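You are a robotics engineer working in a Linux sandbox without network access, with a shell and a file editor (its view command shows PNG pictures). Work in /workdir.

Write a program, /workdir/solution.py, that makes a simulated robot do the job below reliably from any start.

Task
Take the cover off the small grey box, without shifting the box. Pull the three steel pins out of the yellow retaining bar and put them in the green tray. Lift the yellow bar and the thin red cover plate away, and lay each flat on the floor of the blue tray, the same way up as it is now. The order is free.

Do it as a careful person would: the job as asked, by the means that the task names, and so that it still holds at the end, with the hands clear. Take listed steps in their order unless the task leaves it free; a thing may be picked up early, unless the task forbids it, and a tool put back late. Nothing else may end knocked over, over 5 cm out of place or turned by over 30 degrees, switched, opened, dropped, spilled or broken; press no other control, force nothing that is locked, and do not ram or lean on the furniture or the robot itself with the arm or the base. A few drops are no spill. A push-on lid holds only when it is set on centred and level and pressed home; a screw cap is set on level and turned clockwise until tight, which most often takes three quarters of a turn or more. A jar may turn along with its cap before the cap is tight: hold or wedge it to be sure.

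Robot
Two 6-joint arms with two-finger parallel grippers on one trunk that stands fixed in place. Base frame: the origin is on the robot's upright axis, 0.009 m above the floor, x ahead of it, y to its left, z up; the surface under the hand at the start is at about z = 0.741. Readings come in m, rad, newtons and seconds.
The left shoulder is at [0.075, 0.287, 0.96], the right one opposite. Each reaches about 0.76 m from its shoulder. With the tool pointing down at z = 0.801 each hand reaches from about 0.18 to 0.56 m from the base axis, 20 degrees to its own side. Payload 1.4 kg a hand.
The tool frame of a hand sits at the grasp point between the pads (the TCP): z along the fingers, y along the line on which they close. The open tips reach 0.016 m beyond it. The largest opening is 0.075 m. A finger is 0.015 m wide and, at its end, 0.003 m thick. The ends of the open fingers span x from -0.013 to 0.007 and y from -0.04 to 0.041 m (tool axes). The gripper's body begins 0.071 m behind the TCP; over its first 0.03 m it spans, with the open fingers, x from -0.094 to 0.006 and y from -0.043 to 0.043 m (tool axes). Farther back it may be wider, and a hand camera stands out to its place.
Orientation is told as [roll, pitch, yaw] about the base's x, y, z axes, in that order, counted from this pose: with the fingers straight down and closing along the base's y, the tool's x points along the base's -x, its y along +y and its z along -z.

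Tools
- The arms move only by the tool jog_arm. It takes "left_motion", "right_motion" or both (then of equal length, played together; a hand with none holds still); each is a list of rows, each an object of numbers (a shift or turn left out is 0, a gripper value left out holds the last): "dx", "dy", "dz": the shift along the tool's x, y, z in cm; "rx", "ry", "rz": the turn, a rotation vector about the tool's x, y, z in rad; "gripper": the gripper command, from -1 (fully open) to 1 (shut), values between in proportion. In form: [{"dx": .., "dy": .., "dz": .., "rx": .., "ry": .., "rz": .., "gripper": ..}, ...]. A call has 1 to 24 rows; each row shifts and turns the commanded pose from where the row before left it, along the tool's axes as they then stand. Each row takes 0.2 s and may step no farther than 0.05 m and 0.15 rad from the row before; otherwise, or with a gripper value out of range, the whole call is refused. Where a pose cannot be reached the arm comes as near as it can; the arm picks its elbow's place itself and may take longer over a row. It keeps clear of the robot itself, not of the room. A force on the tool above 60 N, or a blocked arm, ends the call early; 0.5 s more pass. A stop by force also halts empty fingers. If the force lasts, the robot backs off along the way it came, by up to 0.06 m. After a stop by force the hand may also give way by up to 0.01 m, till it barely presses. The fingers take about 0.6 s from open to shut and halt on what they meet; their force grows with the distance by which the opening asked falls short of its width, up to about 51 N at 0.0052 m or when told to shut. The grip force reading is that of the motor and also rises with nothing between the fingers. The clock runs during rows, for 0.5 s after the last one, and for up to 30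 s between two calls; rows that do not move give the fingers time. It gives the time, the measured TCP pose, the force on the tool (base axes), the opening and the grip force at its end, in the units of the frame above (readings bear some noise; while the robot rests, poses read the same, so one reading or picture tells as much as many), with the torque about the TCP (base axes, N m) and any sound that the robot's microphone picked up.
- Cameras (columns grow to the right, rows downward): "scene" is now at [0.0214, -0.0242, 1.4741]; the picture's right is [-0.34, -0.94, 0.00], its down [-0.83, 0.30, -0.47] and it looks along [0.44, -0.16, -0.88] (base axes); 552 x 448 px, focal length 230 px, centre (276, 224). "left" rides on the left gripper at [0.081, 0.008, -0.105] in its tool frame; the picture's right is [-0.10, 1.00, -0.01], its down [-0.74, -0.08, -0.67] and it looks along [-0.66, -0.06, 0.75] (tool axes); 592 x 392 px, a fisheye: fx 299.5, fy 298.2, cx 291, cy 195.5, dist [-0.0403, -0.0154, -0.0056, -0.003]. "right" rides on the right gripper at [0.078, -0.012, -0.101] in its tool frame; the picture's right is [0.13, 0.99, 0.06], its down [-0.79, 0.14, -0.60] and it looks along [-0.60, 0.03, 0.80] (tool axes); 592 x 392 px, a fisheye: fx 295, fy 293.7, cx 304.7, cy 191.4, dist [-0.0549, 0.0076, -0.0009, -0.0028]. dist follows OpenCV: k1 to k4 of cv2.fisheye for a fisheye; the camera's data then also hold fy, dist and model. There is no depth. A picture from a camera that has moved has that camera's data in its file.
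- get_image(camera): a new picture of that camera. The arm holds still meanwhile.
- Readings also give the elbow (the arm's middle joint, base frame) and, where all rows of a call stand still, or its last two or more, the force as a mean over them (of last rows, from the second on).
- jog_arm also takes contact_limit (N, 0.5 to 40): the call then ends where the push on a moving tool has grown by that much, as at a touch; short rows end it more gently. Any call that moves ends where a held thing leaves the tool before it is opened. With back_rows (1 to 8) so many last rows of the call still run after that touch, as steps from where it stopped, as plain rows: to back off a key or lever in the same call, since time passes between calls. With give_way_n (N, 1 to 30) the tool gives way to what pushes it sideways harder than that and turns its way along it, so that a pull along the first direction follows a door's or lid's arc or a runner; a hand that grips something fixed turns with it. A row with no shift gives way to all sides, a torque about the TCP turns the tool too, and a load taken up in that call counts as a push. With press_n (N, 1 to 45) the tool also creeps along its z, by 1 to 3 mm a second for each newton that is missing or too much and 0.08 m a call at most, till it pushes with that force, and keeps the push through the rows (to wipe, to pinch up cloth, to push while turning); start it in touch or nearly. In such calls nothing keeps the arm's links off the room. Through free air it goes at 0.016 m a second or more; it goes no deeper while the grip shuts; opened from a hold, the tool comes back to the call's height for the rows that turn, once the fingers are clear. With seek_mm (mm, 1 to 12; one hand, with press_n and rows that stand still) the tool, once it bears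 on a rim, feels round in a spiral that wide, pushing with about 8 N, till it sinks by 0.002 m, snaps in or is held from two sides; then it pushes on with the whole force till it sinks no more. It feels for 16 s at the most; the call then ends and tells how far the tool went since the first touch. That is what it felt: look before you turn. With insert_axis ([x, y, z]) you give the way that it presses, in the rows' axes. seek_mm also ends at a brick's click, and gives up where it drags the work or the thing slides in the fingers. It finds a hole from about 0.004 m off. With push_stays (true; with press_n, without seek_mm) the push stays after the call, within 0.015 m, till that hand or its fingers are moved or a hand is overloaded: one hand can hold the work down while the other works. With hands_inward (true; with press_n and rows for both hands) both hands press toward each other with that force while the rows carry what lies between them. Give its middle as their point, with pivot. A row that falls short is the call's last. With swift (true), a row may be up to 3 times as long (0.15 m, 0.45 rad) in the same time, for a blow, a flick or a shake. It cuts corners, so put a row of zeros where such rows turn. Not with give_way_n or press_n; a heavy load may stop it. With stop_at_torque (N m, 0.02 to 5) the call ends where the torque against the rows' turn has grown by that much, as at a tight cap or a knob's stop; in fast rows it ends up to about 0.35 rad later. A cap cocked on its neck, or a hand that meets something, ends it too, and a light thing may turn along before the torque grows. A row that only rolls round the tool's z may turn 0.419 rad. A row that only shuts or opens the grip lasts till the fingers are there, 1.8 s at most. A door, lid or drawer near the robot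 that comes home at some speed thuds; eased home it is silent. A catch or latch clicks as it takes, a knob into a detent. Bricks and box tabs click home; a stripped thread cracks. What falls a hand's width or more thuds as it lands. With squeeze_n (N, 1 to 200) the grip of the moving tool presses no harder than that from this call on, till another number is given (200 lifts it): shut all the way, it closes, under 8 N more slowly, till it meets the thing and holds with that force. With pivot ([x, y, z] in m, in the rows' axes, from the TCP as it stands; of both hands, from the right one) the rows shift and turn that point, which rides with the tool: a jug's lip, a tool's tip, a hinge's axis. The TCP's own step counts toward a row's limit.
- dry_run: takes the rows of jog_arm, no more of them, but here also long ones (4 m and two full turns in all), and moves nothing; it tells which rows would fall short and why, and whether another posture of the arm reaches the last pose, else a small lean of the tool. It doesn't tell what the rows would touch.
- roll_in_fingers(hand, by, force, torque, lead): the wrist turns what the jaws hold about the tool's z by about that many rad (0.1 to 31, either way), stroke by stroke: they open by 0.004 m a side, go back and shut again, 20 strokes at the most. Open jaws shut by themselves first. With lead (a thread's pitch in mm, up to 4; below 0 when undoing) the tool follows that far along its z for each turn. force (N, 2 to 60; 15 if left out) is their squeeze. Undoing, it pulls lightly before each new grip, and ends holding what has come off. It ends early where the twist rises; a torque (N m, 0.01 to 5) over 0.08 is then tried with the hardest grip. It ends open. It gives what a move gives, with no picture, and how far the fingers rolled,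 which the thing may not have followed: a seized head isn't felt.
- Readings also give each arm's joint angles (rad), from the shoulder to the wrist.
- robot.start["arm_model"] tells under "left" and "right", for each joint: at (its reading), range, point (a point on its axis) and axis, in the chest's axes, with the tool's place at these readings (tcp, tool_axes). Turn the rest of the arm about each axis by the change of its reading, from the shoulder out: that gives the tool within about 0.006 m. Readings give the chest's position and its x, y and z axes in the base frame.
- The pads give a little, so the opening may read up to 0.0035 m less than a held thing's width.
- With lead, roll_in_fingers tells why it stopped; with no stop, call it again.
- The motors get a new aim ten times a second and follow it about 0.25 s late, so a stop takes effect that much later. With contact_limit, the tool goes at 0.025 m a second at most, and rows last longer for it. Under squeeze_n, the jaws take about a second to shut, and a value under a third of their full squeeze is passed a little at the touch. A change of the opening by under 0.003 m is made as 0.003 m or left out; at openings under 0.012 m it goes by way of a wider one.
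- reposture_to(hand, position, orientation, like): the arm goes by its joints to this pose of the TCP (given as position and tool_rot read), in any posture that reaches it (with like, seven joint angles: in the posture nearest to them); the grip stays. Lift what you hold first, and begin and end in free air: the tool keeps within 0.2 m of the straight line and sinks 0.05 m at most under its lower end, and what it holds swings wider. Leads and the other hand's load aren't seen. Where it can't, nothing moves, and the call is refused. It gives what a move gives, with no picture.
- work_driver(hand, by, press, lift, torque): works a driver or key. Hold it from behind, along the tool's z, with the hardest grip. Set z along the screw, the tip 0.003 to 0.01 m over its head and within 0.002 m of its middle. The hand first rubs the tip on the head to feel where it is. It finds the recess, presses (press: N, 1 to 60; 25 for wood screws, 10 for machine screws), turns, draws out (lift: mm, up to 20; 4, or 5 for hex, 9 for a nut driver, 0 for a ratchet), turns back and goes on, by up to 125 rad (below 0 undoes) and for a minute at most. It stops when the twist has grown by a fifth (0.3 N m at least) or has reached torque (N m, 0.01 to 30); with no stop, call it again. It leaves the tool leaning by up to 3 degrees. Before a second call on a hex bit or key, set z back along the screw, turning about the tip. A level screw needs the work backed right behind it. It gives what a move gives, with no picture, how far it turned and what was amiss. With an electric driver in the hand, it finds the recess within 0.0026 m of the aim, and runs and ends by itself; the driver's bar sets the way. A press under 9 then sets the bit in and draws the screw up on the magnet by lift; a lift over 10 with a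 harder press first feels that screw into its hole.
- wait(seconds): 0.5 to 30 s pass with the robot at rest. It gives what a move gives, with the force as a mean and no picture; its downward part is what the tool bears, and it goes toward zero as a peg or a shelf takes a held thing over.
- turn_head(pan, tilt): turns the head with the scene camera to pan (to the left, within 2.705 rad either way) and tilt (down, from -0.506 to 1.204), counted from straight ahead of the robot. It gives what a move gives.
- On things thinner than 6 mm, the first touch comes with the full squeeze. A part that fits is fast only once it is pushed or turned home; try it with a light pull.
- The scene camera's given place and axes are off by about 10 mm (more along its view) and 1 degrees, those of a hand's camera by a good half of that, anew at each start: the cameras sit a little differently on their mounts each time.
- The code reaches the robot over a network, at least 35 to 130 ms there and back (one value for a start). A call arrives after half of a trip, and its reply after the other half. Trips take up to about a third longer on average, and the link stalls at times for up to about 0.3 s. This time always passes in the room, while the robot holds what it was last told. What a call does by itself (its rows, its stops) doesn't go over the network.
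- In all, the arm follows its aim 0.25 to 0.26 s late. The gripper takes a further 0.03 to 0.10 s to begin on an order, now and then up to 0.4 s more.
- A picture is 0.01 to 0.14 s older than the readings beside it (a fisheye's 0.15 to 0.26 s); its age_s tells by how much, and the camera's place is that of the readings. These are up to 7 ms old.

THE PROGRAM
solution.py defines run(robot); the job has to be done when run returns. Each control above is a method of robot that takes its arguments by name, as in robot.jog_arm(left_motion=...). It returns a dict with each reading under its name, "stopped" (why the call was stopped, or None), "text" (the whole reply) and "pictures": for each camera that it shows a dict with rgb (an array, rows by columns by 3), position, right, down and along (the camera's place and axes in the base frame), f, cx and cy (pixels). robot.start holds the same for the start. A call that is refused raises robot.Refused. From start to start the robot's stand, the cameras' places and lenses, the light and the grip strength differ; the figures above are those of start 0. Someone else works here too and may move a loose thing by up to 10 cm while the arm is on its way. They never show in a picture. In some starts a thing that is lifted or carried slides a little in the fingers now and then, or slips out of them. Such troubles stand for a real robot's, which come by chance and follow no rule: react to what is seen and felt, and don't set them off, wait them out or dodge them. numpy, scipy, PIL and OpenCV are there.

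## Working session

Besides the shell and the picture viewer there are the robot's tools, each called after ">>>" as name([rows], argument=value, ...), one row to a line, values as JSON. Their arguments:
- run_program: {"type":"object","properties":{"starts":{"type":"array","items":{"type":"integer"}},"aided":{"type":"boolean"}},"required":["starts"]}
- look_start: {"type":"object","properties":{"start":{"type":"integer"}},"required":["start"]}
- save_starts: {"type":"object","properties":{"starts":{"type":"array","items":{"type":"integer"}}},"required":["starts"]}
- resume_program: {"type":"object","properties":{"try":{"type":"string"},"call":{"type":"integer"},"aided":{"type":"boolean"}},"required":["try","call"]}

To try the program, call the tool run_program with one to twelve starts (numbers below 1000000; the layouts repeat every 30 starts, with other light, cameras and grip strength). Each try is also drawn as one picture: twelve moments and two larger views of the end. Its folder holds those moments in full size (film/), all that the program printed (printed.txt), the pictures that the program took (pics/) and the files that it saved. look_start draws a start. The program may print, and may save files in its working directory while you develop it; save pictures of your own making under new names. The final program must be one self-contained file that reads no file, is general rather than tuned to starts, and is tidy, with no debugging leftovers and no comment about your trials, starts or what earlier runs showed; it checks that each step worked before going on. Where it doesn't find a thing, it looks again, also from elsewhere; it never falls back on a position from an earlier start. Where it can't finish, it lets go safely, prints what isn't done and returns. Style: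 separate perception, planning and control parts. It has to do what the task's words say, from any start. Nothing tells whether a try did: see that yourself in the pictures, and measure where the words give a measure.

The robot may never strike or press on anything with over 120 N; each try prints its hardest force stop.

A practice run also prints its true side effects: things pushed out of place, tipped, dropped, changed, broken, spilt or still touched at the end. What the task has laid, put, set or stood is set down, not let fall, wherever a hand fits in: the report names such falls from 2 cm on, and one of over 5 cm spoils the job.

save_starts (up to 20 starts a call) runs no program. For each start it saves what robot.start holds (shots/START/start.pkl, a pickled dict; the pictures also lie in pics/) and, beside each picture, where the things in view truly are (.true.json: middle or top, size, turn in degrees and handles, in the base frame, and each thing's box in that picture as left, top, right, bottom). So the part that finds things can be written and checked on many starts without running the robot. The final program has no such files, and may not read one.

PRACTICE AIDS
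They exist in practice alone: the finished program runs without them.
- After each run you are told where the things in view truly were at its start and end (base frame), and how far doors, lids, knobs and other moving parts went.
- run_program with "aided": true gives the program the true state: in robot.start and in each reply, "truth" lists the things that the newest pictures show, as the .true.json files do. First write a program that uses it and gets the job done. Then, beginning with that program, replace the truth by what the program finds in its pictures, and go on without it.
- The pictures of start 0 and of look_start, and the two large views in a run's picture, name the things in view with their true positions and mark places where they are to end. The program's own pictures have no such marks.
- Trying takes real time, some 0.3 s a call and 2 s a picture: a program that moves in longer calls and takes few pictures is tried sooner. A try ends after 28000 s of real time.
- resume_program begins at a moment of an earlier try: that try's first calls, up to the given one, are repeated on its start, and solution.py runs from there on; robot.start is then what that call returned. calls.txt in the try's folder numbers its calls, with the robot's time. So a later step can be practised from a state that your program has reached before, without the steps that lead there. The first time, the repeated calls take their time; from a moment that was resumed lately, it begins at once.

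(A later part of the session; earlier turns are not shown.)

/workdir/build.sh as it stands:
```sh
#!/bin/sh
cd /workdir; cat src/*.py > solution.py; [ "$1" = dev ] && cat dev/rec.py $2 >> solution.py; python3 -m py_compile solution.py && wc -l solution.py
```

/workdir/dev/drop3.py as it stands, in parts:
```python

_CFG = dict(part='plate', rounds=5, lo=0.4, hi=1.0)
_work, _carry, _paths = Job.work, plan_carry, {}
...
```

```bash
cd /workdir && sed "s/part='plate', rounds=5, lo=0.4/part='bar', rounds=3, lo=0.3/" dev/drop3.py > dev/drop4.py && ./build.sh dev dev/drop4.py && cat dev/rec.py
```

```text
1942 solution.py


# ---- development recorder ----
import pickle as _pk, time as _tm, traceback as _tb, io as _io
_real_run = run
def yaw_of(pose): return np.arctan2(pose[..., 1, 0], pose[..., 0, 0])
_NAMES = {"green tray": "pass tray", "blue tray": "workpiece tray", "grey box": "controller module", "red plate": "blank plate", "yellow bar": "dowel pin holder"}
def _dump(o):
    class P(_pk.Pickler):
        def persistent_id(s, x):
            if isinstance(x, type) and globals().get(x.__name__) is x and x.__module__ == World.__module__: return x.__name__
            if isinstance(x, Block):
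                for k, v in globals().items():
                    if v is x: return k
        def reducer_override(s, x):
            if not isinstance(x, (type, tuple)) and type(x).__module__ == World.__module__ and globals().get(type(x).__name__) is type(x):
                import copyreg
                return copyreg._reconstructor, (type(x), object, None), x.__dict__
            return NotImplemented
    b = _io.BytesIO(); P(b).dump(o); return b.getvalue()
def run(robot):
    np.set_printoptions(precision=1, suppress=True, linewidth=200)
    CALLS, LOOKS, OUT, ALL = [], [], [], {}
    S = dict(truth=robot.start.get('truth', []), t=0, npic=0)
    def log(*a): OUT.append(f"[{len(CALLS)} t{S['t']:.0f}] " + ' '.join(map(str, a)))
    import builtins
    def pr(*a): log('PRINT', *a); builtins.print(*a)
    globals()['print'] = pr
    class R:
        start = robot.start; Refused = robot.Refused
        def __getattr__(s, n):
            def f(**k):
                try: d = getattr(robot, n)(**k)
                except robot.Refused as e: log('REFUSED', n, e); raise
                CALLS.append((n, k, {a: b for a, b in d.items() if a != 'pictures'}))
                ALL.update({t['name']: t for t in d.get('truth', []) if 'centre' in t})
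                S['t'] = d.get('time', S['t'])
                if n == 'get_image': S['truth'] = d.get('truth', []); S['npic'] += 1
                if d.get('stopped'): log('STOPPED', d['stopped'])
                for a in d:
                    if 'sound' in a or 'heard' in a: log('SOUND', d[a])
                if 'squeeze_n' in k: log('shut', [(d[x + '_opening'], d[x + '_gripper_force']) for x in ('left', 'right') if x + '_motion' in k])
                return d
            return f
    vo, tr = World.view_of, World.track
    def view_of(w, cam, pic):
        LOOKS.append(dict(call=len(CALLS), cam=cam, n=S['npic'], pic={k: v for k, v in pic.items() if k != 'rgb'}, world=_dump(w), truth=S['truth']))
        return vo(w, cam, pic)
    def track(w, view, *a, **k):
        tr(w, view, *a, **k); o = []; m = [t for t in w.things if w.is_missing(t)]
        LOOKS[-1]['after'] = _dump(w)
        for t in w.things:
            s = w.support.get(t); x = t.name.split()[0][:3] + (t.name[-1] if t.shape is PIN else '') + (f":{s.share:.2f}/{s.count}" if s else ':-')
            o.append(x)
        log('look', len(LOOKS) - 1, [f.name for f in _tb.extract_stack()[-4:-1]], 'MISSING' if m else '', *[t.name for t in m], '|', *o)
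        return m
    World.view_of, World.track = view_of, track
    for name in ('plan_pick', 'plan_place'):
        def wrap(fn, name=name):
            def g(w, h, part, *a):
                t0 = _tm.process_time(); p = fn(w, h, part, *a)
                if p is None: log(name, part.name, h.side, 'NONE'); return p
                hp = part.pose @ p.grip; pl = w.tray_for(part).pose @ p.spot @ p.tilt @ p.grip
                log(name, part.name, h.side, f'cost {p.cost:.2f} w {p.width*1e3:.0f}/{p.opening*1e3:.0f} lean {180-tilt_of(hp)/DEG:.0f}/{180-tilt_of(pl)/DEG:.0f} head {yaw_of(-hp)/DEG:.0f}/{yaw_of(-pl)/DEG:.0f} grip', origin(p.grip) * 1e3, 'spot', origin(p.spot) * 1e3, f'yaw {yaw_of(p.spot)/DEG:.0f} tilt {tilt_of(p.tilt)/DEG:.0f} q3 {h.joints_for(hp)[2]:.2f}/{h.joints_for(pl)[2]:.2f} cpu {_tm.process_time()-t0:.1f}')
                return p
            return g
        globals()[name] = wrap(globals()[name])
    lo, fa = Search.locate, World.fit_all
    def locate(s, near):
        t0 = _tm.process_time(); p, sg, c = lo(s, near)
        log('LOCATE', s.part.name, origin(p) * 1e3, f'yaw {yaw_of(p)/DEG:.0f} tilt {tilt_of(p)/DEG:.0f} sure {c:.1f} cpu {_tm.process_time()-t0:.1f}', [(t['centre'], t['yaw'], t['tilt']) for t in ALL.values() if t['name'] == _NAMES.get(s.part.name)])
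        return p, sg, c
    def fit_all(w, view, prior, loosened=None):
        n = fa(w, view, prior, loosened)
        if not loosened: S['n0'] = n
        elif n > S['n0'] + 25: log('SHIFTED', [t.name for t in w.things if t.slot == loosened[0]] or 'hand', round(S['n0']), round(n))
        return n
    Search.locate, World.fit_all = locate, fit_all
    cr, at = Arm.creep, Arm.is_at
    def err(a, goal):
        e = -difference(goal, a.hand.pose); y = unit(axes_of(goal)[:, 1] * (X + Y)); A = np.array([np.cross(y, Z), y, Z])
        return np.r_[A @ e[:3] * 1e3, A @ e[3:] / DEG]
    def creep(a, goal, tol):
        b = err(a, goal); cr(a, goal, tol); log('CREEP', round(tol[2] * 1e3, 1), b, err(a, goal))
    def is_at(a, goal, tol): S['goal'] = goal; return at(a, goal, tol)
    sh = Arm.shut
    def shut(a, f):
        b = err(a, S['goal'])
        try: sh(a, f)
        finally: log('SHUT', f, b, err(a, S['goal']), a.hand.opening)
    Arm.creep, Arm.is_at, Arm.shut = creep, is_at, shut
    rest, pj = Arm.come_to_rest, plan_joints
    def come_to_rest(a, goal):
        try: rest(a, goal)
        finally:
            e = difference(a.hand.reading, goal) / anyhow(MM, DEG)
            if (np.abs(e) > anyhow(9, 3.5)).any(): log('ARRIVE', e)
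    def joints(h, poses):
        q = pj(h, poses); e = norm(difference(h.kinematics.forward(q)[0], h.reading_for(poses))[:, 3:]).max() / DEG
        if e > 0.5: log('EASED', round(e, 1), round(h.kinematics.slack(q).min(), 3), 'step', round(np.abs(np.diff(q, axis=0, prepend=q[:1])).max(), 2))
        return q
    Arm.come_to_rest, globals()['plan_joints'] = come_to_rest, joints
    try: _real_run(R())
    except Exception: pr(_tb.format_exc())
    log('cpu', _tm.process_time())
    open('log.txt', 'w').write('\n'.join(OUT) + '\n')
    st = dict(robot.start, pictures={c: {k: v for k, v in p.items() if k != 'rgb'} for c, p in robot.start['pictures'].items()})
    _pk.dump((st, CALLS, LOOKS), open('log.pkl', 'wb'))
```

>>> run_program(starts=[178,179,180,181,182,183], aided=true)

```text
start 178: the program ran to its end; ended at 813 s after 486 calls; force stops 0; side effects: none; picture: runs/032_start178/film.png
truly, at the start (base frame, m): dowel pin middle [0.537, 0.01, 0.832], turned -136.0 degrees; pass tray top [0.406, 0.065, 0.75], turned -46.0 degrees; dowel pin middle [0.496, -0.029, 0.832], turned -136.0 degrees; dowel pin middle [0.456, -0.068, 0.832], turned -136.0 degrees; dowel pin holder middle [0.496, -0.029, 0.818], turned -136.0 degrees; workpiece tray top [0.607, -0.144, 0.75], turned -136.0 degrees; blank plate middle [0.496, -0.029, 0.808], turned -136.0 degrees; controller module middle [0.496, -0.029, 0.776], turned -46.0 degrees; pass tray middle [0.406, 0.065, 0.759], turned -46.0 degrees; workpiece tray middle [0.607, -0.144, 0.753], turned -136.0 degrees; cap screw middle [0.621, 0.211, 0.753], turned -83.0 degrees
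truly, at the end (base frame, m): dowel pin middle [0.436, 0.079, 0.768], turned -137.0 degrees; pass tray top [0.406, 0.065, 0.75], turned -46.0 degrees; dowel pin middle [0.402, 0.081, 0.768], turned -137.0 degrees; dowel pin middle [0.391, 0.049, 0.768], turned -136.0 degrees; dowel pin holder middle [0.593, -0.147, 0.758], turned 1.0 degrees; workpiece tray top [0.603, -0.147, 0.75], turned -135.0 degrees; blank plate middle [0.596, -0.197, 0.752], turned 150.0 degrees; controller module middle [0.497, -0.029, 0.776], turned -46.0 degrees; pass tray middle [0.406, 0.065, 0.759], turned -46.0 degrees; cap screw middle [0.621, 0.211, 0.753], turned -83.0 degrees
(setup) stopped in row 6 (right hand): the held thing left the tool; the commanded pose is now the measured one
DROP 1 0.4 [-153.  177.   31.]
Trouble: stopped in row 21 (right hand): the held thing left the tool; the commanded pose is now the measured one
(setup) stopped in row 7 (right hand): the held thing left the tool; the commanded pose is now the measured one
Trouble: stopped in row 17 (right hand): the held thing left the tool; the commanded pose is now the measured one
Done: the pins are in the green tray, and the bar and the plate lie flat in the blue tray.
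Not checked: the plate slipped out on the way, and its two faces look alike.

start 179: the program ran to its end; ended at 420 s after 258 calls; force stops 0; side effects: none; picture: runs/032_start179/film.png
truly, at the start (base frame, m): dowel pin middle [0.557, 0.031, 0.834], turned -135.0 degrees; pass tray top [0.425, 0.084, 0.752], turned -45.0 degrees; dowel pin middle [0.517, -0.008, 0.834], turned -135.0 degrees; dowel pin middle [0.477, -0.048, 0.834], turned -135.0 degrees; dowel pin holder middle [0.517, -0.008, 0.82], turned -135.0 degrees; workpiece tray top [0.629, -0.122, 0.752], turned -135.0 degrees; blank plate middle [0.517, -0.008, 0.81], turned -135.0 degrees; controller module middle [0.517, -0.008, 0.778], turned -45.0 degrees; pass tray middle [0.425, 0.084, 0.761], turned -45.0 degrees; cap screw middle [0.58, 0.148, 0.755], turned -119.0 degrees; workpiece tray middle [0.629, -0.122, 0.755], turned -135.0 degrees
truly, at the end (base frame, m): dowel pin middle [0.44, 0.101, 0.77], turned -136.0 degrees; pass tray top [0.425, 0.084, 0.752], turned -45.0 degrees; dowel pin middle [0.409, 0.034, 0.77], turned -136.0 degrees; dowel pin middle [0.398, 0.071, 0.77], turned -135.0 degrees; dowel pin holder middle [0.594, -0.084, 0.76], turned -135.0 degrees; workpiece tray top [0.629, -0.122, 0.752], turned -135.0 degrees; blank plate middle [0.627, -0.149, 0.754], turned -150.0 degrees; controller module middle [0.517, -0.008, 0.778], turned -45.0 degrees; pass tray middle [0.425, 0.084, 0.761], turned -45.0 degrees; cap screw middle [0.58, 0.148, 0.755], turned -119.0 degrees
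Done: the pins are in the green tray, and the bar and the plate lie flat in the blue tray.

start 180: the program ran to its end; ended at 799 s after 466 calls; force stops 0; side effects: none; picture: runs/032_start180/film.png
truly, at the start (base frame, m): dowel pin middle [0.485, 0.026, 0.827], turned -129.0 degrees; pass tray top [0.348, 0.063, 0.745], turned -39.0 degrees; dowel pin middle [0.45, -0.018, 0.827], turned -129.0 degrees; dowel pin middle [0.415, -0.061, 0.827], turned -129.0 degrees; dowel pin holder middle [0.45, -0.018, 0.813], turned -129.0 degrees; workpiece tray top [0.575, -0.117, 0.745], turned -129.0 degrees; blank plate middle [0.45, -0.018, 0.803], turned -129.0 degrees; controller module middle [0.45, -0.018, 0.771], turned -39.0 degrees; pass tray middle [0.348, 0.063, 0.753], turned -39.0 degrees; workpiece tray middle [0.575, -0.117, 0.748], turned -129.0 degrees
truly, at the end (base frame, m): dowel pin middle [0.373, 0.084, 0.763], turned -128.0 degrees; pass tray top [0.348, 0.063, 0.745], turned -39.0 degrees; dowel pin middle [0.336, 0.086, 0.763], turned -128.0 degrees; dowel pin middle [0.334, 0.043, 0.763], turned -129.0 degrees; dowel pin holder middle [0.58, -0.115, 0.753], turned 11.0 degrees; workpiece tray top [0.575, -0.117, 0.745], turned -129.0 degrees; blank plate middle [0.589, -0.165, 0.747], turned -129.0 degrees; controller module middle [0.45, -0.016, 0.771], turned -38.0 degrees; pass tray middle [0.348, 0.063, 0.753], turned -39.0 degrees; cap screw middle [0.586, 0.215, 0.748], turned -123.0 degrees
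DROP 0 0.37 [-139.  154.   42.]
DROP 1 0.68 [-93.  95.  36.]
DROP 2 0.32 [-138.  160.   76.]
Trouble: the fingers have no good hold on the red plate
Trouble: the fingers have no good hold on the red plate
Done: the pins are in the green tray, and the bar and the plate lie flat in the blue tray.

start 181: the program ran to its end; ended at 826 s after 497 calls; force stops 0; side effects: none; picture: runs/032_start181/film.png
truly, at the start (base frame, m): dowel pin middle [0.515, 0.025, 0.827], turned -93.0 degrees; pass tray top [0.383, -0.024, 0.745], turned -3.0 degrees; dowel pin holder middle [0.513, -0.031, 0.813], turned -93.0 degrees; workpiece tray top [0.672, -0.039, 0.745], turned -93.0 degrees; blank plate middle [0.513, -0.031, 0.803], turned -93.0 degrees; controller module middle [0.513, -0.031, 0.771], turned -3.0 degrees; cap screw middle [0.468, 0.123, 0.748], turned -124.0 degrees; pass tray middle [0.383, -0.024, 0.754], turned -3.0 degrees; workpiece tray middle [0.672, -0.039, 0.748], turned -93.0 degrees
truly, at the end (base frame, m): dowel pin middle [0.382, 0.007, 0.763], turned -95.0 degrees; pass tray top [0.383, -0.024, 0.745], turned -3.0 degrees; dowel pin middle [0.356, -0.071, 0.763], turned -92.0 degrees; dowel pin middle [0.382, -0.048, 0.763], turned -92.0 degrees; dowel pin holder middle [0.671, -0.051, 0.753], turned 37.0 degrees; workpiece tray top [0.673, -0.039, 0.745], turned -93.0 degrees; blank plate middle [0.645, -0.007, 0.747], turned -124.0 degrees; controller module middle [0.511, -0.031, 0.771], turned -3.0 degrees; cap screw middle [0.468, 0.123, 0.748], turned -124.0 degrees; pass tray middle [0.383, -0.024, 0.754], turned -3.0 degrees
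DROP 0 0.96 [-11.  -3.  27.]
DROP 1 0.43 [-132.  159.   28.]
(setup) stopped in row 7 (right hand): the held thing left the tool; the commanded pose is now the measured one
Trouble: the fingers have no good hold on the red plate
Done: the pins are in the green tray, and the bar and the plate lie flat in the blue tray.

start 182: the program ran to its end; ended at 816 s after 487 calls; force stops 0; side effects: none; picture: runs/032_start182/film.png
truly, at the start (base frame, m): dowel pin middle [0.559, 0.078, 0.837], turned -131.0 degrees; pass tray top [0.424, 0.12, 0.755], turned -41.0 degrees; dowel pin middle [0.523, 0.035, 0.837], turned -131.0 degrees; dowel pin middle [0.486, -0.007, 0.837], turned -131.0 degrees; dowel pin holder middle [0.523, 0.035, 0.823], turned -131.0 degrees; workpiece tray top [0.644, -0.069, 0.755], turned -131.0 degrees; blank plate middle [0.523, 0.035, 0.813], turned -131.0 degrees; controller module middle [0.523, 0.035, 0.781], turned -41.0 degrees; pass tray middle [0.424, 0.12, 0.763], turned -41.0 degrees
truly, at the end (base frame, m): dowel pin middle [0.444, 0.142, 0.773], turned -131.0 degrees; pass tray top [0.424, 0.12, 0.755], turned -41.0 degrees; dowel pin middle [0.376, 0.099, 0.773], turned -131.0 degrees; dowel pin middle [0.41, 0.101, 0.773], turned -131.0 degrees; dowel pin holder middle [0.64, -0.073, 0.763], turned -176.0 degrees; workpiece tray top [0.644, -0.069, 0.755], turned -131.0 degrees; blank plate middle [0.638, -0.021, 0.757], turned -131.0 degrees; controller module middle [0.523, 0.035, 0.781], turned -41.0 degrees; pass tray middle [0.424, 0.12, 0.763], turned -41.0 degrees; cap screw middle [0.648, 0.291, 0.758], turned -88.0 degrees
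DROP 0 0.79 [-58.  34.  23.]
DROP 1 0.45 [-144.  147.   33.]
DROP 2 0.39 [-149.  174.   27.]
Done: the pins are in the green tray, and the bar and the plate lie flat in the blue tray.

start 183: the program ran to its end; ended at 763 s after 445 calls; force stops 0; side effects: none; picture: runs/032_start183/film.png
truly, at the start (base frame, m): dowel pin middle [0.532, -0.037, 0.83], turned -139.0 degrees; pass tray top [0.405, 0.025, 0.748], turned -49.0 degrees; dowel pin holder middle [0.49, -0.074, 0.816], turned -139.0 degrees; workpiece tray top [0.594, -0.195, 0.748], turned -139.0 degrees; blank plate middle [0.49, -0.074, 0.806], turned -139.0 degrees; controller module middle [0.49, -0.074, 0.774], turned -49.0 degrees; pass tray middle [0.405, 0.025, 0.757], turned -49.0 degrees; workpiece tray middle [0.594, -0.195, 0.751], turned -139.0 degrees; cap screw middle [0.593, 0.157, 0.752], turned -111.0 degrees
truly, at the end (base frame, m): dowel pin middle [0.428, 0.046, 0.766], turned -140.0 degrees; pass tray top [0.405, 0.025, 0.748], turned -49.0 degrees; dowel pin middle [0.385, -0.023, 0.766], turned -169.0 degrees; dowel pin middle [0.388, 0.01, 0.766], turned -139.0 degrees; dowel pin holder middle [0.594, -0.197, 0.756], turned -179.0 degrees; workpiece tray top [0.594, -0.195, 0.748], turned -139.0 degrees; blank plate middle [0.593, -0.149, 0.75], turned -154.0 degrees; controller module middle [0.49, -0.074, 0.774], turned -49.0 degrees; workpiece tray middle [0.594, -0.195, 0.751], turned -139.0 degrees; pass tray middle [0.405, 0.025, 0.757], turned -49.0 degrees; cap screw middle [0.593, 0.157, 0.752], turned -111.0 degrees
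DROP 0 0.88 [-39.  16.  22.]
DROP 1 0.37 [-156.  176.   43.]
DROP 2 0.34 [-141.  202.   64.]
Done: the pins are in the green tray, and the bar and the plate lie flat in the blue tray.
```

```bash
cd /workdir && cat src/0_geometry.py && sed -n 1,330p src/2_perception.py
```

```text
"""Take the pins, the retaining bar and the cover plate off the grey box.

Perception fits the outlines of the known parts to every picture; one Kalman
filter holds the parts' poses together with the errors of the arms and cameras.
Planning picks grasps, set-down spots and paths that are within reach and clear
of everything.  Control steers the soft joints there.  The job repeats "look,
move the next part, check" until every part is seen where it belongs.

Poses are 4x4 matrices in metres, in the base frame lowered to the table top.
"""
from collections import Counter, namedtuple
from contextlib import suppress

import cv2
import numpy as np
from scipy.spatial.transform import Rotation

# --------------------------------------------------------------------------
# Geometry
# --------------------------------------------------------------------------

MM = 0.001
DEG = np.pi / 180
X, Y, Z = np.eye(3)
TABLE_GUESS = 0.75 * Z  # the cameras find how far the robot stands off this
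TOOL_DOWN = np.diag([-1.0, 1.0, -1.0])


def norm(v):
    return np.linalg.norm(v, axis=-1)


def unit(v):
    return v / (norm(v)[..., None] + 1e-12)


def dot(a, b):
    return (a * b).sum(-1)


def times(matrix, v):
    return (matrix @ np.asarray(v)[..., None])[..., 0]


def rotation(vector):
    vector = np.asarray(vector, float)
    return Rotation.from_rotvec(vector.reshape(-1, 3)).as_matrix().reshape(vector.shape + (3,))


def turn(axis, angle):
    return rotation(np.asarray(angle)[..., None] * axis)


def angle_about(axis, a, b):
    """The turn about the axis that takes direction a to direction b."""
    return np.arctan2(dot(np.cross(a, b), axis), dot(a, b) - dot(a, axis) * dot(b, axis))


def frame(position=(0, 0, 0), axes=np.eye(3)):
    position = np.asarray(position, float)
    pose = np.zeros(np.broadcast_shapes(position.shape[:-1], axes.shape[:-2]) + (4, 4))
    pose[..., :3, :3], pose[..., :3, 3], pose[..., 3, 3] = axes, position, 1
    return pose


def origin(pose):
    return pose[..., :3, 3]


def axes_of(pose):
    return pose[..., :3, :3]


def tilt_of(pose):
    return np.arccos(np.clip(pose[..., 2, 2], -1, 1))


def inverse(pose):
    back = axes_of(pose).swapaxes(-1, -2)
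    return frame(-times(back, origin(pose)), back)


def apply(pose, points):
    return np.asarray(points) @ axes_of(pose).swapaxes(-1, -2) + origin(pose)[..., None, :]


def shifted(pose, shift):
    return frame(origin(pose) + shift, axes_of(pose))


def raised(pose, height):
    return shifted(pose, np.asarray(height)[..., None] * Z)


def half_turned(pose, axis):
    return pose @ frame(axes=turn(axis, np.pi))


def nudged(pose, change):
    """The pose shifted by change[:3] and turned about its own origin by change[3:]."""
    return frame(origin(pose) + change[..., :3], rotation(change[..., 3:]) @ axes_of(pose))


def difference(goal, pose):
    """The nudge that takes the pose to the goal."""
    relative = axes_of(goal) @ axes_of(pose).swapaxes(-1, -2)
    vector = Rotation.from_matrix(relative.reshape(-1, 3, 3)).as_rotvec()
    return np.concatenate([origin(goal) - origin(pose), vector.reshape(relative.shape[:-1])], -1)


def line(start, goal, step, turn_step=0.1):
    """Evenly spaced poses after the start, up to and including the goal."""
    change = difference(goal, start)
    count = int(max(norm(change[:3]) / step, norm(change[3:]) / turn_step)) + 1
    return nudged(start, np.arange(1, count + 1)[:, None] / count * change)


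def polyline(corners, step):
    return np.concatenate([line(a, b, step) for a, b in zip(corners, corners[1:])])


def grid(*values):
    """Every combination of the values, one to a row."""
    return np.stack(np.meshgrid(*values, indexing="ij"), -1).reshape(-1, len(values))


def in_work_area(points):
    """Whether points lie in front of the robot and not far beyond its reach."""
    return (points[..., 0] > 0.2) & (np.abs(points[..., 1]) < 0.5) & (norm(points) < 0.9)


def hand_axes(heading, lean):
    """Tool axes with level jaws and the fingers leaning from straight down toward a heading."""
    return turn(Z, heading) @ turn(-Y, lean) @ TOOL_DOWN


class Kinematics:
    """One arm: a base yaw, three parallel pitch joints and two wrist axes that cross."""

    def __init__(self, start, side):
        model = start["arm_model"][side]
        used = [i for i, axis in enumerate(model["axis"]) if any(axis)]
        chest = np.array(start["chest position"]) - TABLE_GUESS
        self.home, self.limits, points, axes = (
            np.array(model[key], float)[used] for key in ("at", "range", "point", "axis"))
        self.points, self.axes = points + chest, unit(axes)
        tool_axes = Rotation.from_matrix(np.transpose(model["tool_axes"])).as_matrix()
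        self.tool = frame(model["tcp"] + chest, tool_axes)
        self.shoulder = self.points[0]

    def forward(self, q):
        """The tool's pose, a point on each joint's axis, and those axes."""
        carried, points, axes = np.broadcast_to(np.eye(4), q.shape[:-1] + (4, 4)), [], []
        for i, (point, axis) in enumerate(zip(self.points, self.axes)):
            points.append(times(axes_of(carried), point) + origin(carried))
            axes.append(times(axes_of(carried), axis))
            swing = turn(axis, q[..., i] - self.home[i])
            carried = carried @ frame(point - times(swing, point), swing)
        return carried @ self.tool, np.stack(points, -2), np.stack(axes, -2)

    def jacobian(self, q):
        pose, points, axes = self.forward(q)
        shifts = np.cross(axes, origin(pose)[..., None, :] - points)
        return np.concatenate([shifts, axes], -1).swapaxes(-1, -2)

    def solve(self, pose):
        """Joint angles for the pose; beyond reach they are those of the stretched arm."""
        p, (yaw_axis, pitch_axis, _, _, side_axis, roll_axis) = self.points, self.axes
        crossing = p[5] + roll_axis * dot(p[4] - p[5], roll_axis)
        moved = pose @ inverse(self.tool)
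        wrist = times(axes_of(moved), crossing) + origin(moved) - p[0]
        yaw = angle_about(yaw_axis, crossing - p[0], wrist)
        unturn = turn(yaw_axis, -yaw)
        rest = unturn @ axes_of(moved)
        pointing = times(rest, roll_axis)
        side = np.arccos(dot(pitch_axis, roll_axis)) - np.arccos(np.clip(dot(pitch_axis, pointing), -1, 1))
        side = side * np.sign(dot(pitch_axis, np.cross(side_axis, roll_axis)))
        pitch = angle_about(pitch_axis, times(turn(side_axis, side), roll_axis), pointing)
        roll = angle_about(roll_axis, pitch_axis @ rest, times(turn(side_axis, -side), pitch_axis))

        upper, fore = p[2] - p[1], p[3] - p[2]
        reach = times(unturn, wrist) + p[0] - p[1] - times(turn(pitch_axis, pitch), crossing - p[3])
        cosine = (dot(reach, reach) - upper @ upper - fore @ fore) / (2 * norm(upper) * norm(fore))
        bend = angle_about(pitch_axis, upper, fore)
        elbow = np.sign(bend) * np.arccos(np.clip(cosine, -1, 1)) - bend
        lift = angle_about(pitch_axis, upper + times(turn(pitch_axis, elbow), fore), reach)
        q = self.home + np.stack([yaw, lift, elbow, pitch - lift - elbow, side, roll], -1)
        return (q + np.pi) % (2 * np.pi) - np.pi

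    def slack(self, q):
        """The least angle left to a joint limit or to a nearly straight elbow."""
        to_limits = np.minimum(q - self.limits[:, 0], self.limits[:, 1] - q).min(-1)
        return np.minimum(to_limits, (q[..., 2] - 0.3) / 4)


# --------------------------------------------------------------------------
# Perception
# --------------------------------------------------------------------------

LEAST_CONTRAST = {"blue": 0.15, "green": 0.08, "yellow": 0.15, "red": 0.25, "dark": 0.25, "grey": 0.08, "steel": 0.03}


def upright(shift, yaw):
    """Spread of a pose that rests on a known level surface."""
    return np.array([shift, shift, 0.1 * MM, 0.1 * DEG, 0.1 * DEG, yaw])


def anyhow(shift, angle):
    return np.repeat([shift, angle], 3)


CREEPING = np.array([0.15 * MM, 0.15 * MM, 0, 0, 0, 0.1 * DEG])  # between two pictures, at rest
SLIDING = np.array([1.5 * MM, 0.3 * MM, 1.5 * MM, 0.7 * DEG, 2 * DEG, 0.7 * DEG])  # and in the fingers


def wrench(points, normals, pivot, axes=np.eye(3)):
    """How far each point moves along its normal for a nudge about the pivot, given in these axes."""
    return np.hstack([normals @ axes, np.cross(points - pivot, normals) @ axes])


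class Belief:
    """Mean and covariance of everything that is estimated."""

    def __init__(self):
        self.mean, self.cov = np.zeros(0), np.zeros((0, 0))

    def add(self, sigma):
        slot = slice(len(self.mean), len(self.mean) + len(sigma))
        self.mean, self.cov = np.pad(self.mean, (0, len(sigma))), np.pad(self.cov, (0, len(sigma)))
        self.loosen(slot, sigma)
        return slot

    def snapshot(self):
        return self.mean.copy(), self.cov.copy()

    def restore(self, snapshot):
        self.mean, self.cov = map(np.copy, snapshot)

    def loosen(self, slot, sigma, change=0):
        self.mean[slot] += change
        self.cov[slot, slot] += np.diag(np.square(sigma))

    def forget(self, slot, sigma, keep=0.0):
        self.mean[slot] *= keep
        self.cov[slot] *= keep
        self.cov[:, slot] *= keep
        self.loosen(slot, sigma * np.sqrt(1 - keep ** 2))

    def sharpened(self, information):
        """The covariance after measurements that carry this information."""
        cov = np.linalg.solve(np.eye(len(self.mean)) + self.cov @ information, self.cov)
        return (cov + cov.T) / 2


class Hand:
    """Where a hand and its camera truly are, given what the motors read."""

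    PLAY = anyhow(1.3 * MM, 0.25 * DEG)

    def __init__(self, belief, start, side):
        self.belief, self.side = belief, side
        self.kinematics = Kinematics(start, side)
        self.reading = self.last_seen = self.kinematics.tool
        self.opening = start[side + "_opening"]
        self.given_mount = inverse(self.reading) @ given_pose(start["pictures"][side])
        self.mount_slot = belief.add(anyhow(6 * MM, 0.35 * DEG))
        joints, tool, base = np.full(6, 2 * DEG), anyhow(2 * MM, 1 * DEG), anyhow(12 * MM, 1 * DEG)
        self.slot = belief.add(np.concatenate([joints, tool, base, self.PLAY]))
        self.play_slot = slice(self.slot.stop - 6, self.slot.stop)
        # These errors turn the tool by degrees, yet leave the fingertips near their reading.
        at_tips = self.error_model(self.reading)[:3] / (MM * np.array([[7], [7], [12]]))
        information = np.zeros_like(belief.cov)
        information[self.slot, self.slot] = at_tips.T @ at_tips
        belief.cov = belief.sharpened(information)

    def error_model(self, reading):
        """The tool's nudge for each unit of joint, tool, base and play error."""
        model = np.zeros(reading.shape[:-2] + (6, 24))
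        model[..., :6] = self.kinematics.jacobian(self.kinematics.solve(reading))
        model[..., :3, 6:9] = model[..., 3:, 9:12] = axes_of(reading)
        model[..., 12:18] = model[..., 18:] = np.eye(6)
        model[..., :3, 15:18] = np.cross((origin(reading) - self.kinematics.shoulder)[..., None, :], np.eye(3))
        return model

    def error(self, reading):
        return self.error_model(reading) @ self.belief.mean[self.slot]

    def reading_for(self, pose):
        return nudged(pose, -self.error(nudged(pose, -self.error(pose))))

    def joints_for(self, pose):
        return self.kinematics.solve(self.reading_for(pose))

    def forget_play(self):
        """The gears' play is the less known the farther the hand has moved since its last picture."""
        moved = norm(difference(self.reading, self.last_seen) * anyhow(1, 0.15))
        self.belief.forget(self.play_slot, self.PLAY, 0.9 * np.exp(-moved / 0.1))
        self.last_seen = self.reading

    @property
    def pose(self):
        return nudged(self.reading, self.error(self.reading))

    @property
    def mount(self):
        return nudged(self.given_mount, self.belief.mean[self.mount_slot])


class Thing:
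    """A rigid thing whose pose is kept relative to its holder: a hand, another thing or none."""

    def __init__(self, belief, name, shape, colour):
        self.belief, self.name, self.shape, self.colour = belief, name, shape, colour
        self.slot = belief.add(anyhow(MM, DEG))
        self.holder, self.guess, self.last_pose = None, None, np.eye(4)
        self.attempts = []  # the hand's pose in each attempt to take it

    def put(self, relative, sigma, holder=None):
        self.holder, self.guess = holder, relative
        self.belief.forget(self.slot, sigma)

    def lose(self):
        if self.known:
            self.last_pose = self.pose
        self.holder, self.guess = None, None

    @property
    def known(self):
        return self.guess is not None and getattr(self.holder, "known", True)

    @property
    def relative(self):
        return nudged(self.guess, self.belief.mean[self.slot])

    @property
    def pose(self):
        return self.holder.pose @ self.relative if self.holder else self.relative


def given_pose(picture):
    axes = np.transpose([picture["right"], picture["down"], picture["along"]])
    return frame(picture["position"] - TABLE_GUESS, Rotation.from_matrix(axes).as_matrix())


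def sample(image, pixels, outside=None):
    pixels = pixels.astype(np.float32)
    border = cv2.BORDER_REPLICATE if outside is None else cv2.BORDER_CONSTANT
    return cv2.remap(image, pixels[..., 0], pixels[..., 1], cv2.INTER_LINEAR, None, border, outside or 0)


class View:
    """A picture with its lens, its colour maps and the mask of what the robot hides."""

    def __init__(self, picture, hand):
        self.hand, self.given = hand, given_pose(picture)
        self.focal = np.array([picture["f"], picture.get("fy", picture["f"])])
        self.centre = np.array([picture["cx"], picture["cy"]]) - 0.5
        self.fisheye = picture["dist"] if picture.get("model") == "fisheye" else None
        self.rgb = np.asarray(picture["rgb"], np.float32)
        self.hidden = np.zeros(self.rgb.shape[:2], np.float32)
        level = np.log(cv2.GaussianBlur(self.rgb, (0, 0), 0.7) + 15)
        r, g, b = level.transpose(2, 0, 1)
        self.maps = {
            "blue": b - r - 0.25 * g,
            "green": 0.85 * g - (r + b) / 2 - 0.5 * np.maximum(np.abs(r - b) - 0.25, 0),
            "yellow": np.minimum(r, g) - b - np.maximum(np.abs(r - g - 0.08) - 0.1, 0),
            "red": r - np.maximum(g, b),
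            "dark": -level.max(2),
            "pale": (self.rgb.min(2) / 255) ** 2,
            "grey": level}

    def project(self, points):
        """Pixels of points that are given in the camera's frame."""
        flat, depth = points[..., :2], points[..., 2:]
        if self.fisheye is None:
            return flat / np.maximum(depth, 0.02) * self.focal + self.centre
        angle = np.arctan2(norm(flat)[..., None], depth)
        bent = angle * np.polyval([*self.fisheye[::-1], 1], np.minimum(angle, 1.25) ** 2)
        return unit(flat) * bent * self.focal + self.centre

    @property
    def off_centre(self):
        return (np.dstack(np.indices(self.hidden.shape)[::-1]) - self.centre) / self.focal

    def rays(self):
        """The direction in which each pixel looks."""
        angles = np.linspace(0, 1.25, 100)
        radii = (self.project(turn(Y, angles) @ Z)[:, 0] - self.centre[0]) / self.focal[0]
        angle = np.interp(norm(self.off_centre), radii, angles)[..., None]
        return np.dstack([unit(self.off_centre) * np.sin(angle), np.cos(angle)])

    def hide_own_hand(self):
        def pixels(points):
            return self.project(apply(inverse(self.hand.mount), points)).round().astype(np.int32)

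        body = pixels(grid([0], np.linspace(-55, 55, 9), [-56]) * MM)
        body = np.vstack([body, body[[-1, 0]] + np.int32([0, len(self.hidden)])])
        for polygon in [body] + [pixels(finger) for finger in Jaws(self.hand.opening).fingers]:
            cv2.fillPoly(self.hidden, [polygon], 1)
        self.hidden[norm(self.off_centre) > 0.97] = 1
        self.hidden = cv2.dilate(self.hidden, np.ones((7, 7)))

    def hide_balls(self, centres, radii):
        for centre, radius, pixel in zip(centres, radii, self.project(centres)):
            if centre[2] > radius:
                distance = centre[2] if self.fisheye is None else norm(centre)
                cv2.circle(self.hidden, tuple(map(int, pixel)), int(self.focal[0] * radius / distance) + 4, 1, -1)

    def across(self, image, pixels, normals, offsets, outside=None):
        """The image along each normal, averaged a little along the edge."""
        spots = pixels[:, None] + offsets[..., None] * normals[:, None]
        sideways = (normals[:, ::-1] * [1, -1])[:, None]
        return sum(sample(image, spots + shift * sideways, outside) for shift in (-1, 0, 1)) / 3

    def find_edges(self, colour, pixels, normals, reach):
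        """How far out along each normal the colour ends, and how much to trust that (0 to 1)."""
        offsets = np.arange(-np.ceil(reach.max()) - 2, np.ceil(reach.max()) + 2.1, 0.5)
        profile = self.across(self.maps[colour], pixels, normals, offsets)
        drop, offsets = (profile[:, :-8] - profile[:, 8:]) / LEAST_CONTRAST[colour], offsets[4:-4]
        if colour == "grey":
            drop = np.abs(drop).max(2)
        elif colour in ("yellow", "red"):  # glare leaves only a tint of these
            drop *= 1 + 3 * self.across(self.maps["pale"], pixels, normals, offsets)
        drop[self.across(self.hidden, pixels, normals, offsets, 1) > 0] = 0
        nearness = np.exp(-0.5 * (offsets / reach[:, None]) ** 2) * (np.abs(offsets) <= reach[:, None])
        best = (np.minimum(drop, 4 + 0.1 * drop) * nearness).argmax(1)
        contrast, found = drop[np.arange(len(best)), best], offsets[best]
        for _ in range(3):
            colours = self.across(self.rgb, pixels, normals, found[:, None] + np.linspace(-3, 3, 13)) + 5
            inner, outer = colours[:, :3].mean(1), colours[:, -3:].mean(1)
            change = inner - outer
            if colour not in ("dark", "grey"):  # go by hue alone, which shadows leave in place
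                change = change - unit(inner + outer) * dot(change, unit(inner + outer))[:, None]
            share = dot(colours[:, 3:-3].mean(1) - outer, change) / (dot(inner - outer, change) + 1e-6)
            found = found + np.clip((share - 0.5) * 3.5, -0.6, 0.6)
        glare = np.maximum(inner, outer).max(1) > 250
        return found, (contrast > 1) * np.minimum(contrast / 2.5, 1) ** 2 * np.where(glare, 0.2, 1)


Match = namedtuple("Match", "rows offsets trust edges pixels")
Support = namedtuple("Support", "share count")
UNSEEN = Support(0, 0)


def robust_normal_equations(match, residuals, width, weight):
    """Information and pull of a match; each edge may be off as a whole, and outliers fade."""
    w = weight * match.trust / (1 + (residuals / width) ** 2) ** 2 / width ** 2
    members = (match.edges == np.unique(match.edges)[:, None]) * w
    edge_trust = (members @ match.trust + 1e-9) / (members.sum(1) + 1e-9)
    shared = members @ match.rows
    damped = shared.T / (members.sum(1) + weight * edge_trust / (0.3 * width) ** 2)
    weighted = match.rows.T * w
    return weighted @ match.rows - damped @ shared, weighted @ match.offsets - damped @ (members @ match.offsets)


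def free_range(things, starts, rays):
    """How far each ray gets before it meets one of the things, up to a few metres."""
    ranges = np.full(np.broadcast_shapes(starts.shape, rays.shape)[:-1], 9.0)
    for thing in things:
        pose = thing.pose
        own_starts, own_rays = (starts - origin(pose)) @ axes_of(pose), rays @ axes_of(pose) + 1e-12
        margin = [2 * MM, 2 * MM, 0] if thing.shape is PIN else 0.3 * MM
        for middle, half in thing.shape.boxes:
            low, high = ((middle + sign * (half + margin) - own_starts) / own_rays for sign in (-1, 1))
            enter, leave = np.minimum(low, high).max(-1), np.maximum(low, high).min(-1)
            ranges = np.where((enter < leave) & (leave > 0), np.minimum(ranges, enter), ranges)
    return ranges


class World:
    """All that is known of the parts, the hands and the cameras."""

    def __init__(self, start):
        self.belief = belief = Belief()
        self.hands = {side: Hand(belief, start, side) for side in ("left", "right")}
        self.head_slot = belief.add(anyhow(14 * MM, 1.2 * DEG))
        self.green = Thing(belief, "green tray", GREEN_TRAY, "green")
        self.blue = Thing(belief, "blue tray", BLUE_TRAY, "blue")
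        self.box = Thing(belief, "grey box", BOX, "grey")
        self.plate = Thing(belief, "red plate", PLATE, "red")
        self.bar = Thing(belief, "yellow bar", BAR, "yellow")
        self.pins = [Thing(belief, f"pin {i + 1}", PIN, "grey") for i in range(len(PIN_SEATS))]
        for pin, seat in zip(self.pins, PIN_SEATS):
            pin.put(frame(seat), upright(MM, DEG), self.bar)
        self.stack = [self.bar, self.plate, self.box]  # from the top down, as far as still untouched
        self.support = {}  # for each thing, in the latest picture

    @property
    def things(self):
        return [t for t in (self.green, self.blue, self.box, self.plate, self.bar, *self.pins) if t.known]

    @property
    def parts(self):
        return [*self.pins, self.bar, self.plate]

    @property
    def landmarks(self):
        """The things that ought to show clearly: the coloured ones, save for the plate while it is covered."""
        return [t for t in self.things if t.colour != "grey" and not (t is self.plate and self.lying_on(t))]

    @property
    def load(self):
        return next((part for part in self.parts if isinstance(part.holder, Hand)), None)

    def unstack(self, part):
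        self.stack = [thing for thing in self.stack if thing is not part]

    def tray_for(self, part):
        return self.green if part.shape is PIN else self.blue

    def lying_on(self, part):
        """The other parts that rest on this one or in it."""
        points = apply(part.pose, grid(*(spread(half, 5 * MM)[:, 0] for half in part.shape.half[:2]), [0]))
        return [p for p in self.parts if p is not part and p.known and free_range([p], points, Z).min() < 1]

    def ground(self, points):
        """The height of the topmost known surface at each point."""
        return np.maximum(1 - free_range(self.things, points * (X + Y) + Z, -Z), 0)

    def is_placed(self, part):
        """Whether the part is within its tray's walls and, unless it is a pin, flat on the floor."""
        tray = self.tray_for(part)
        if not (part.known and tray.known) or part is self.load:
            return False
        pose = inverse(tray.pose) @ part.pose
```

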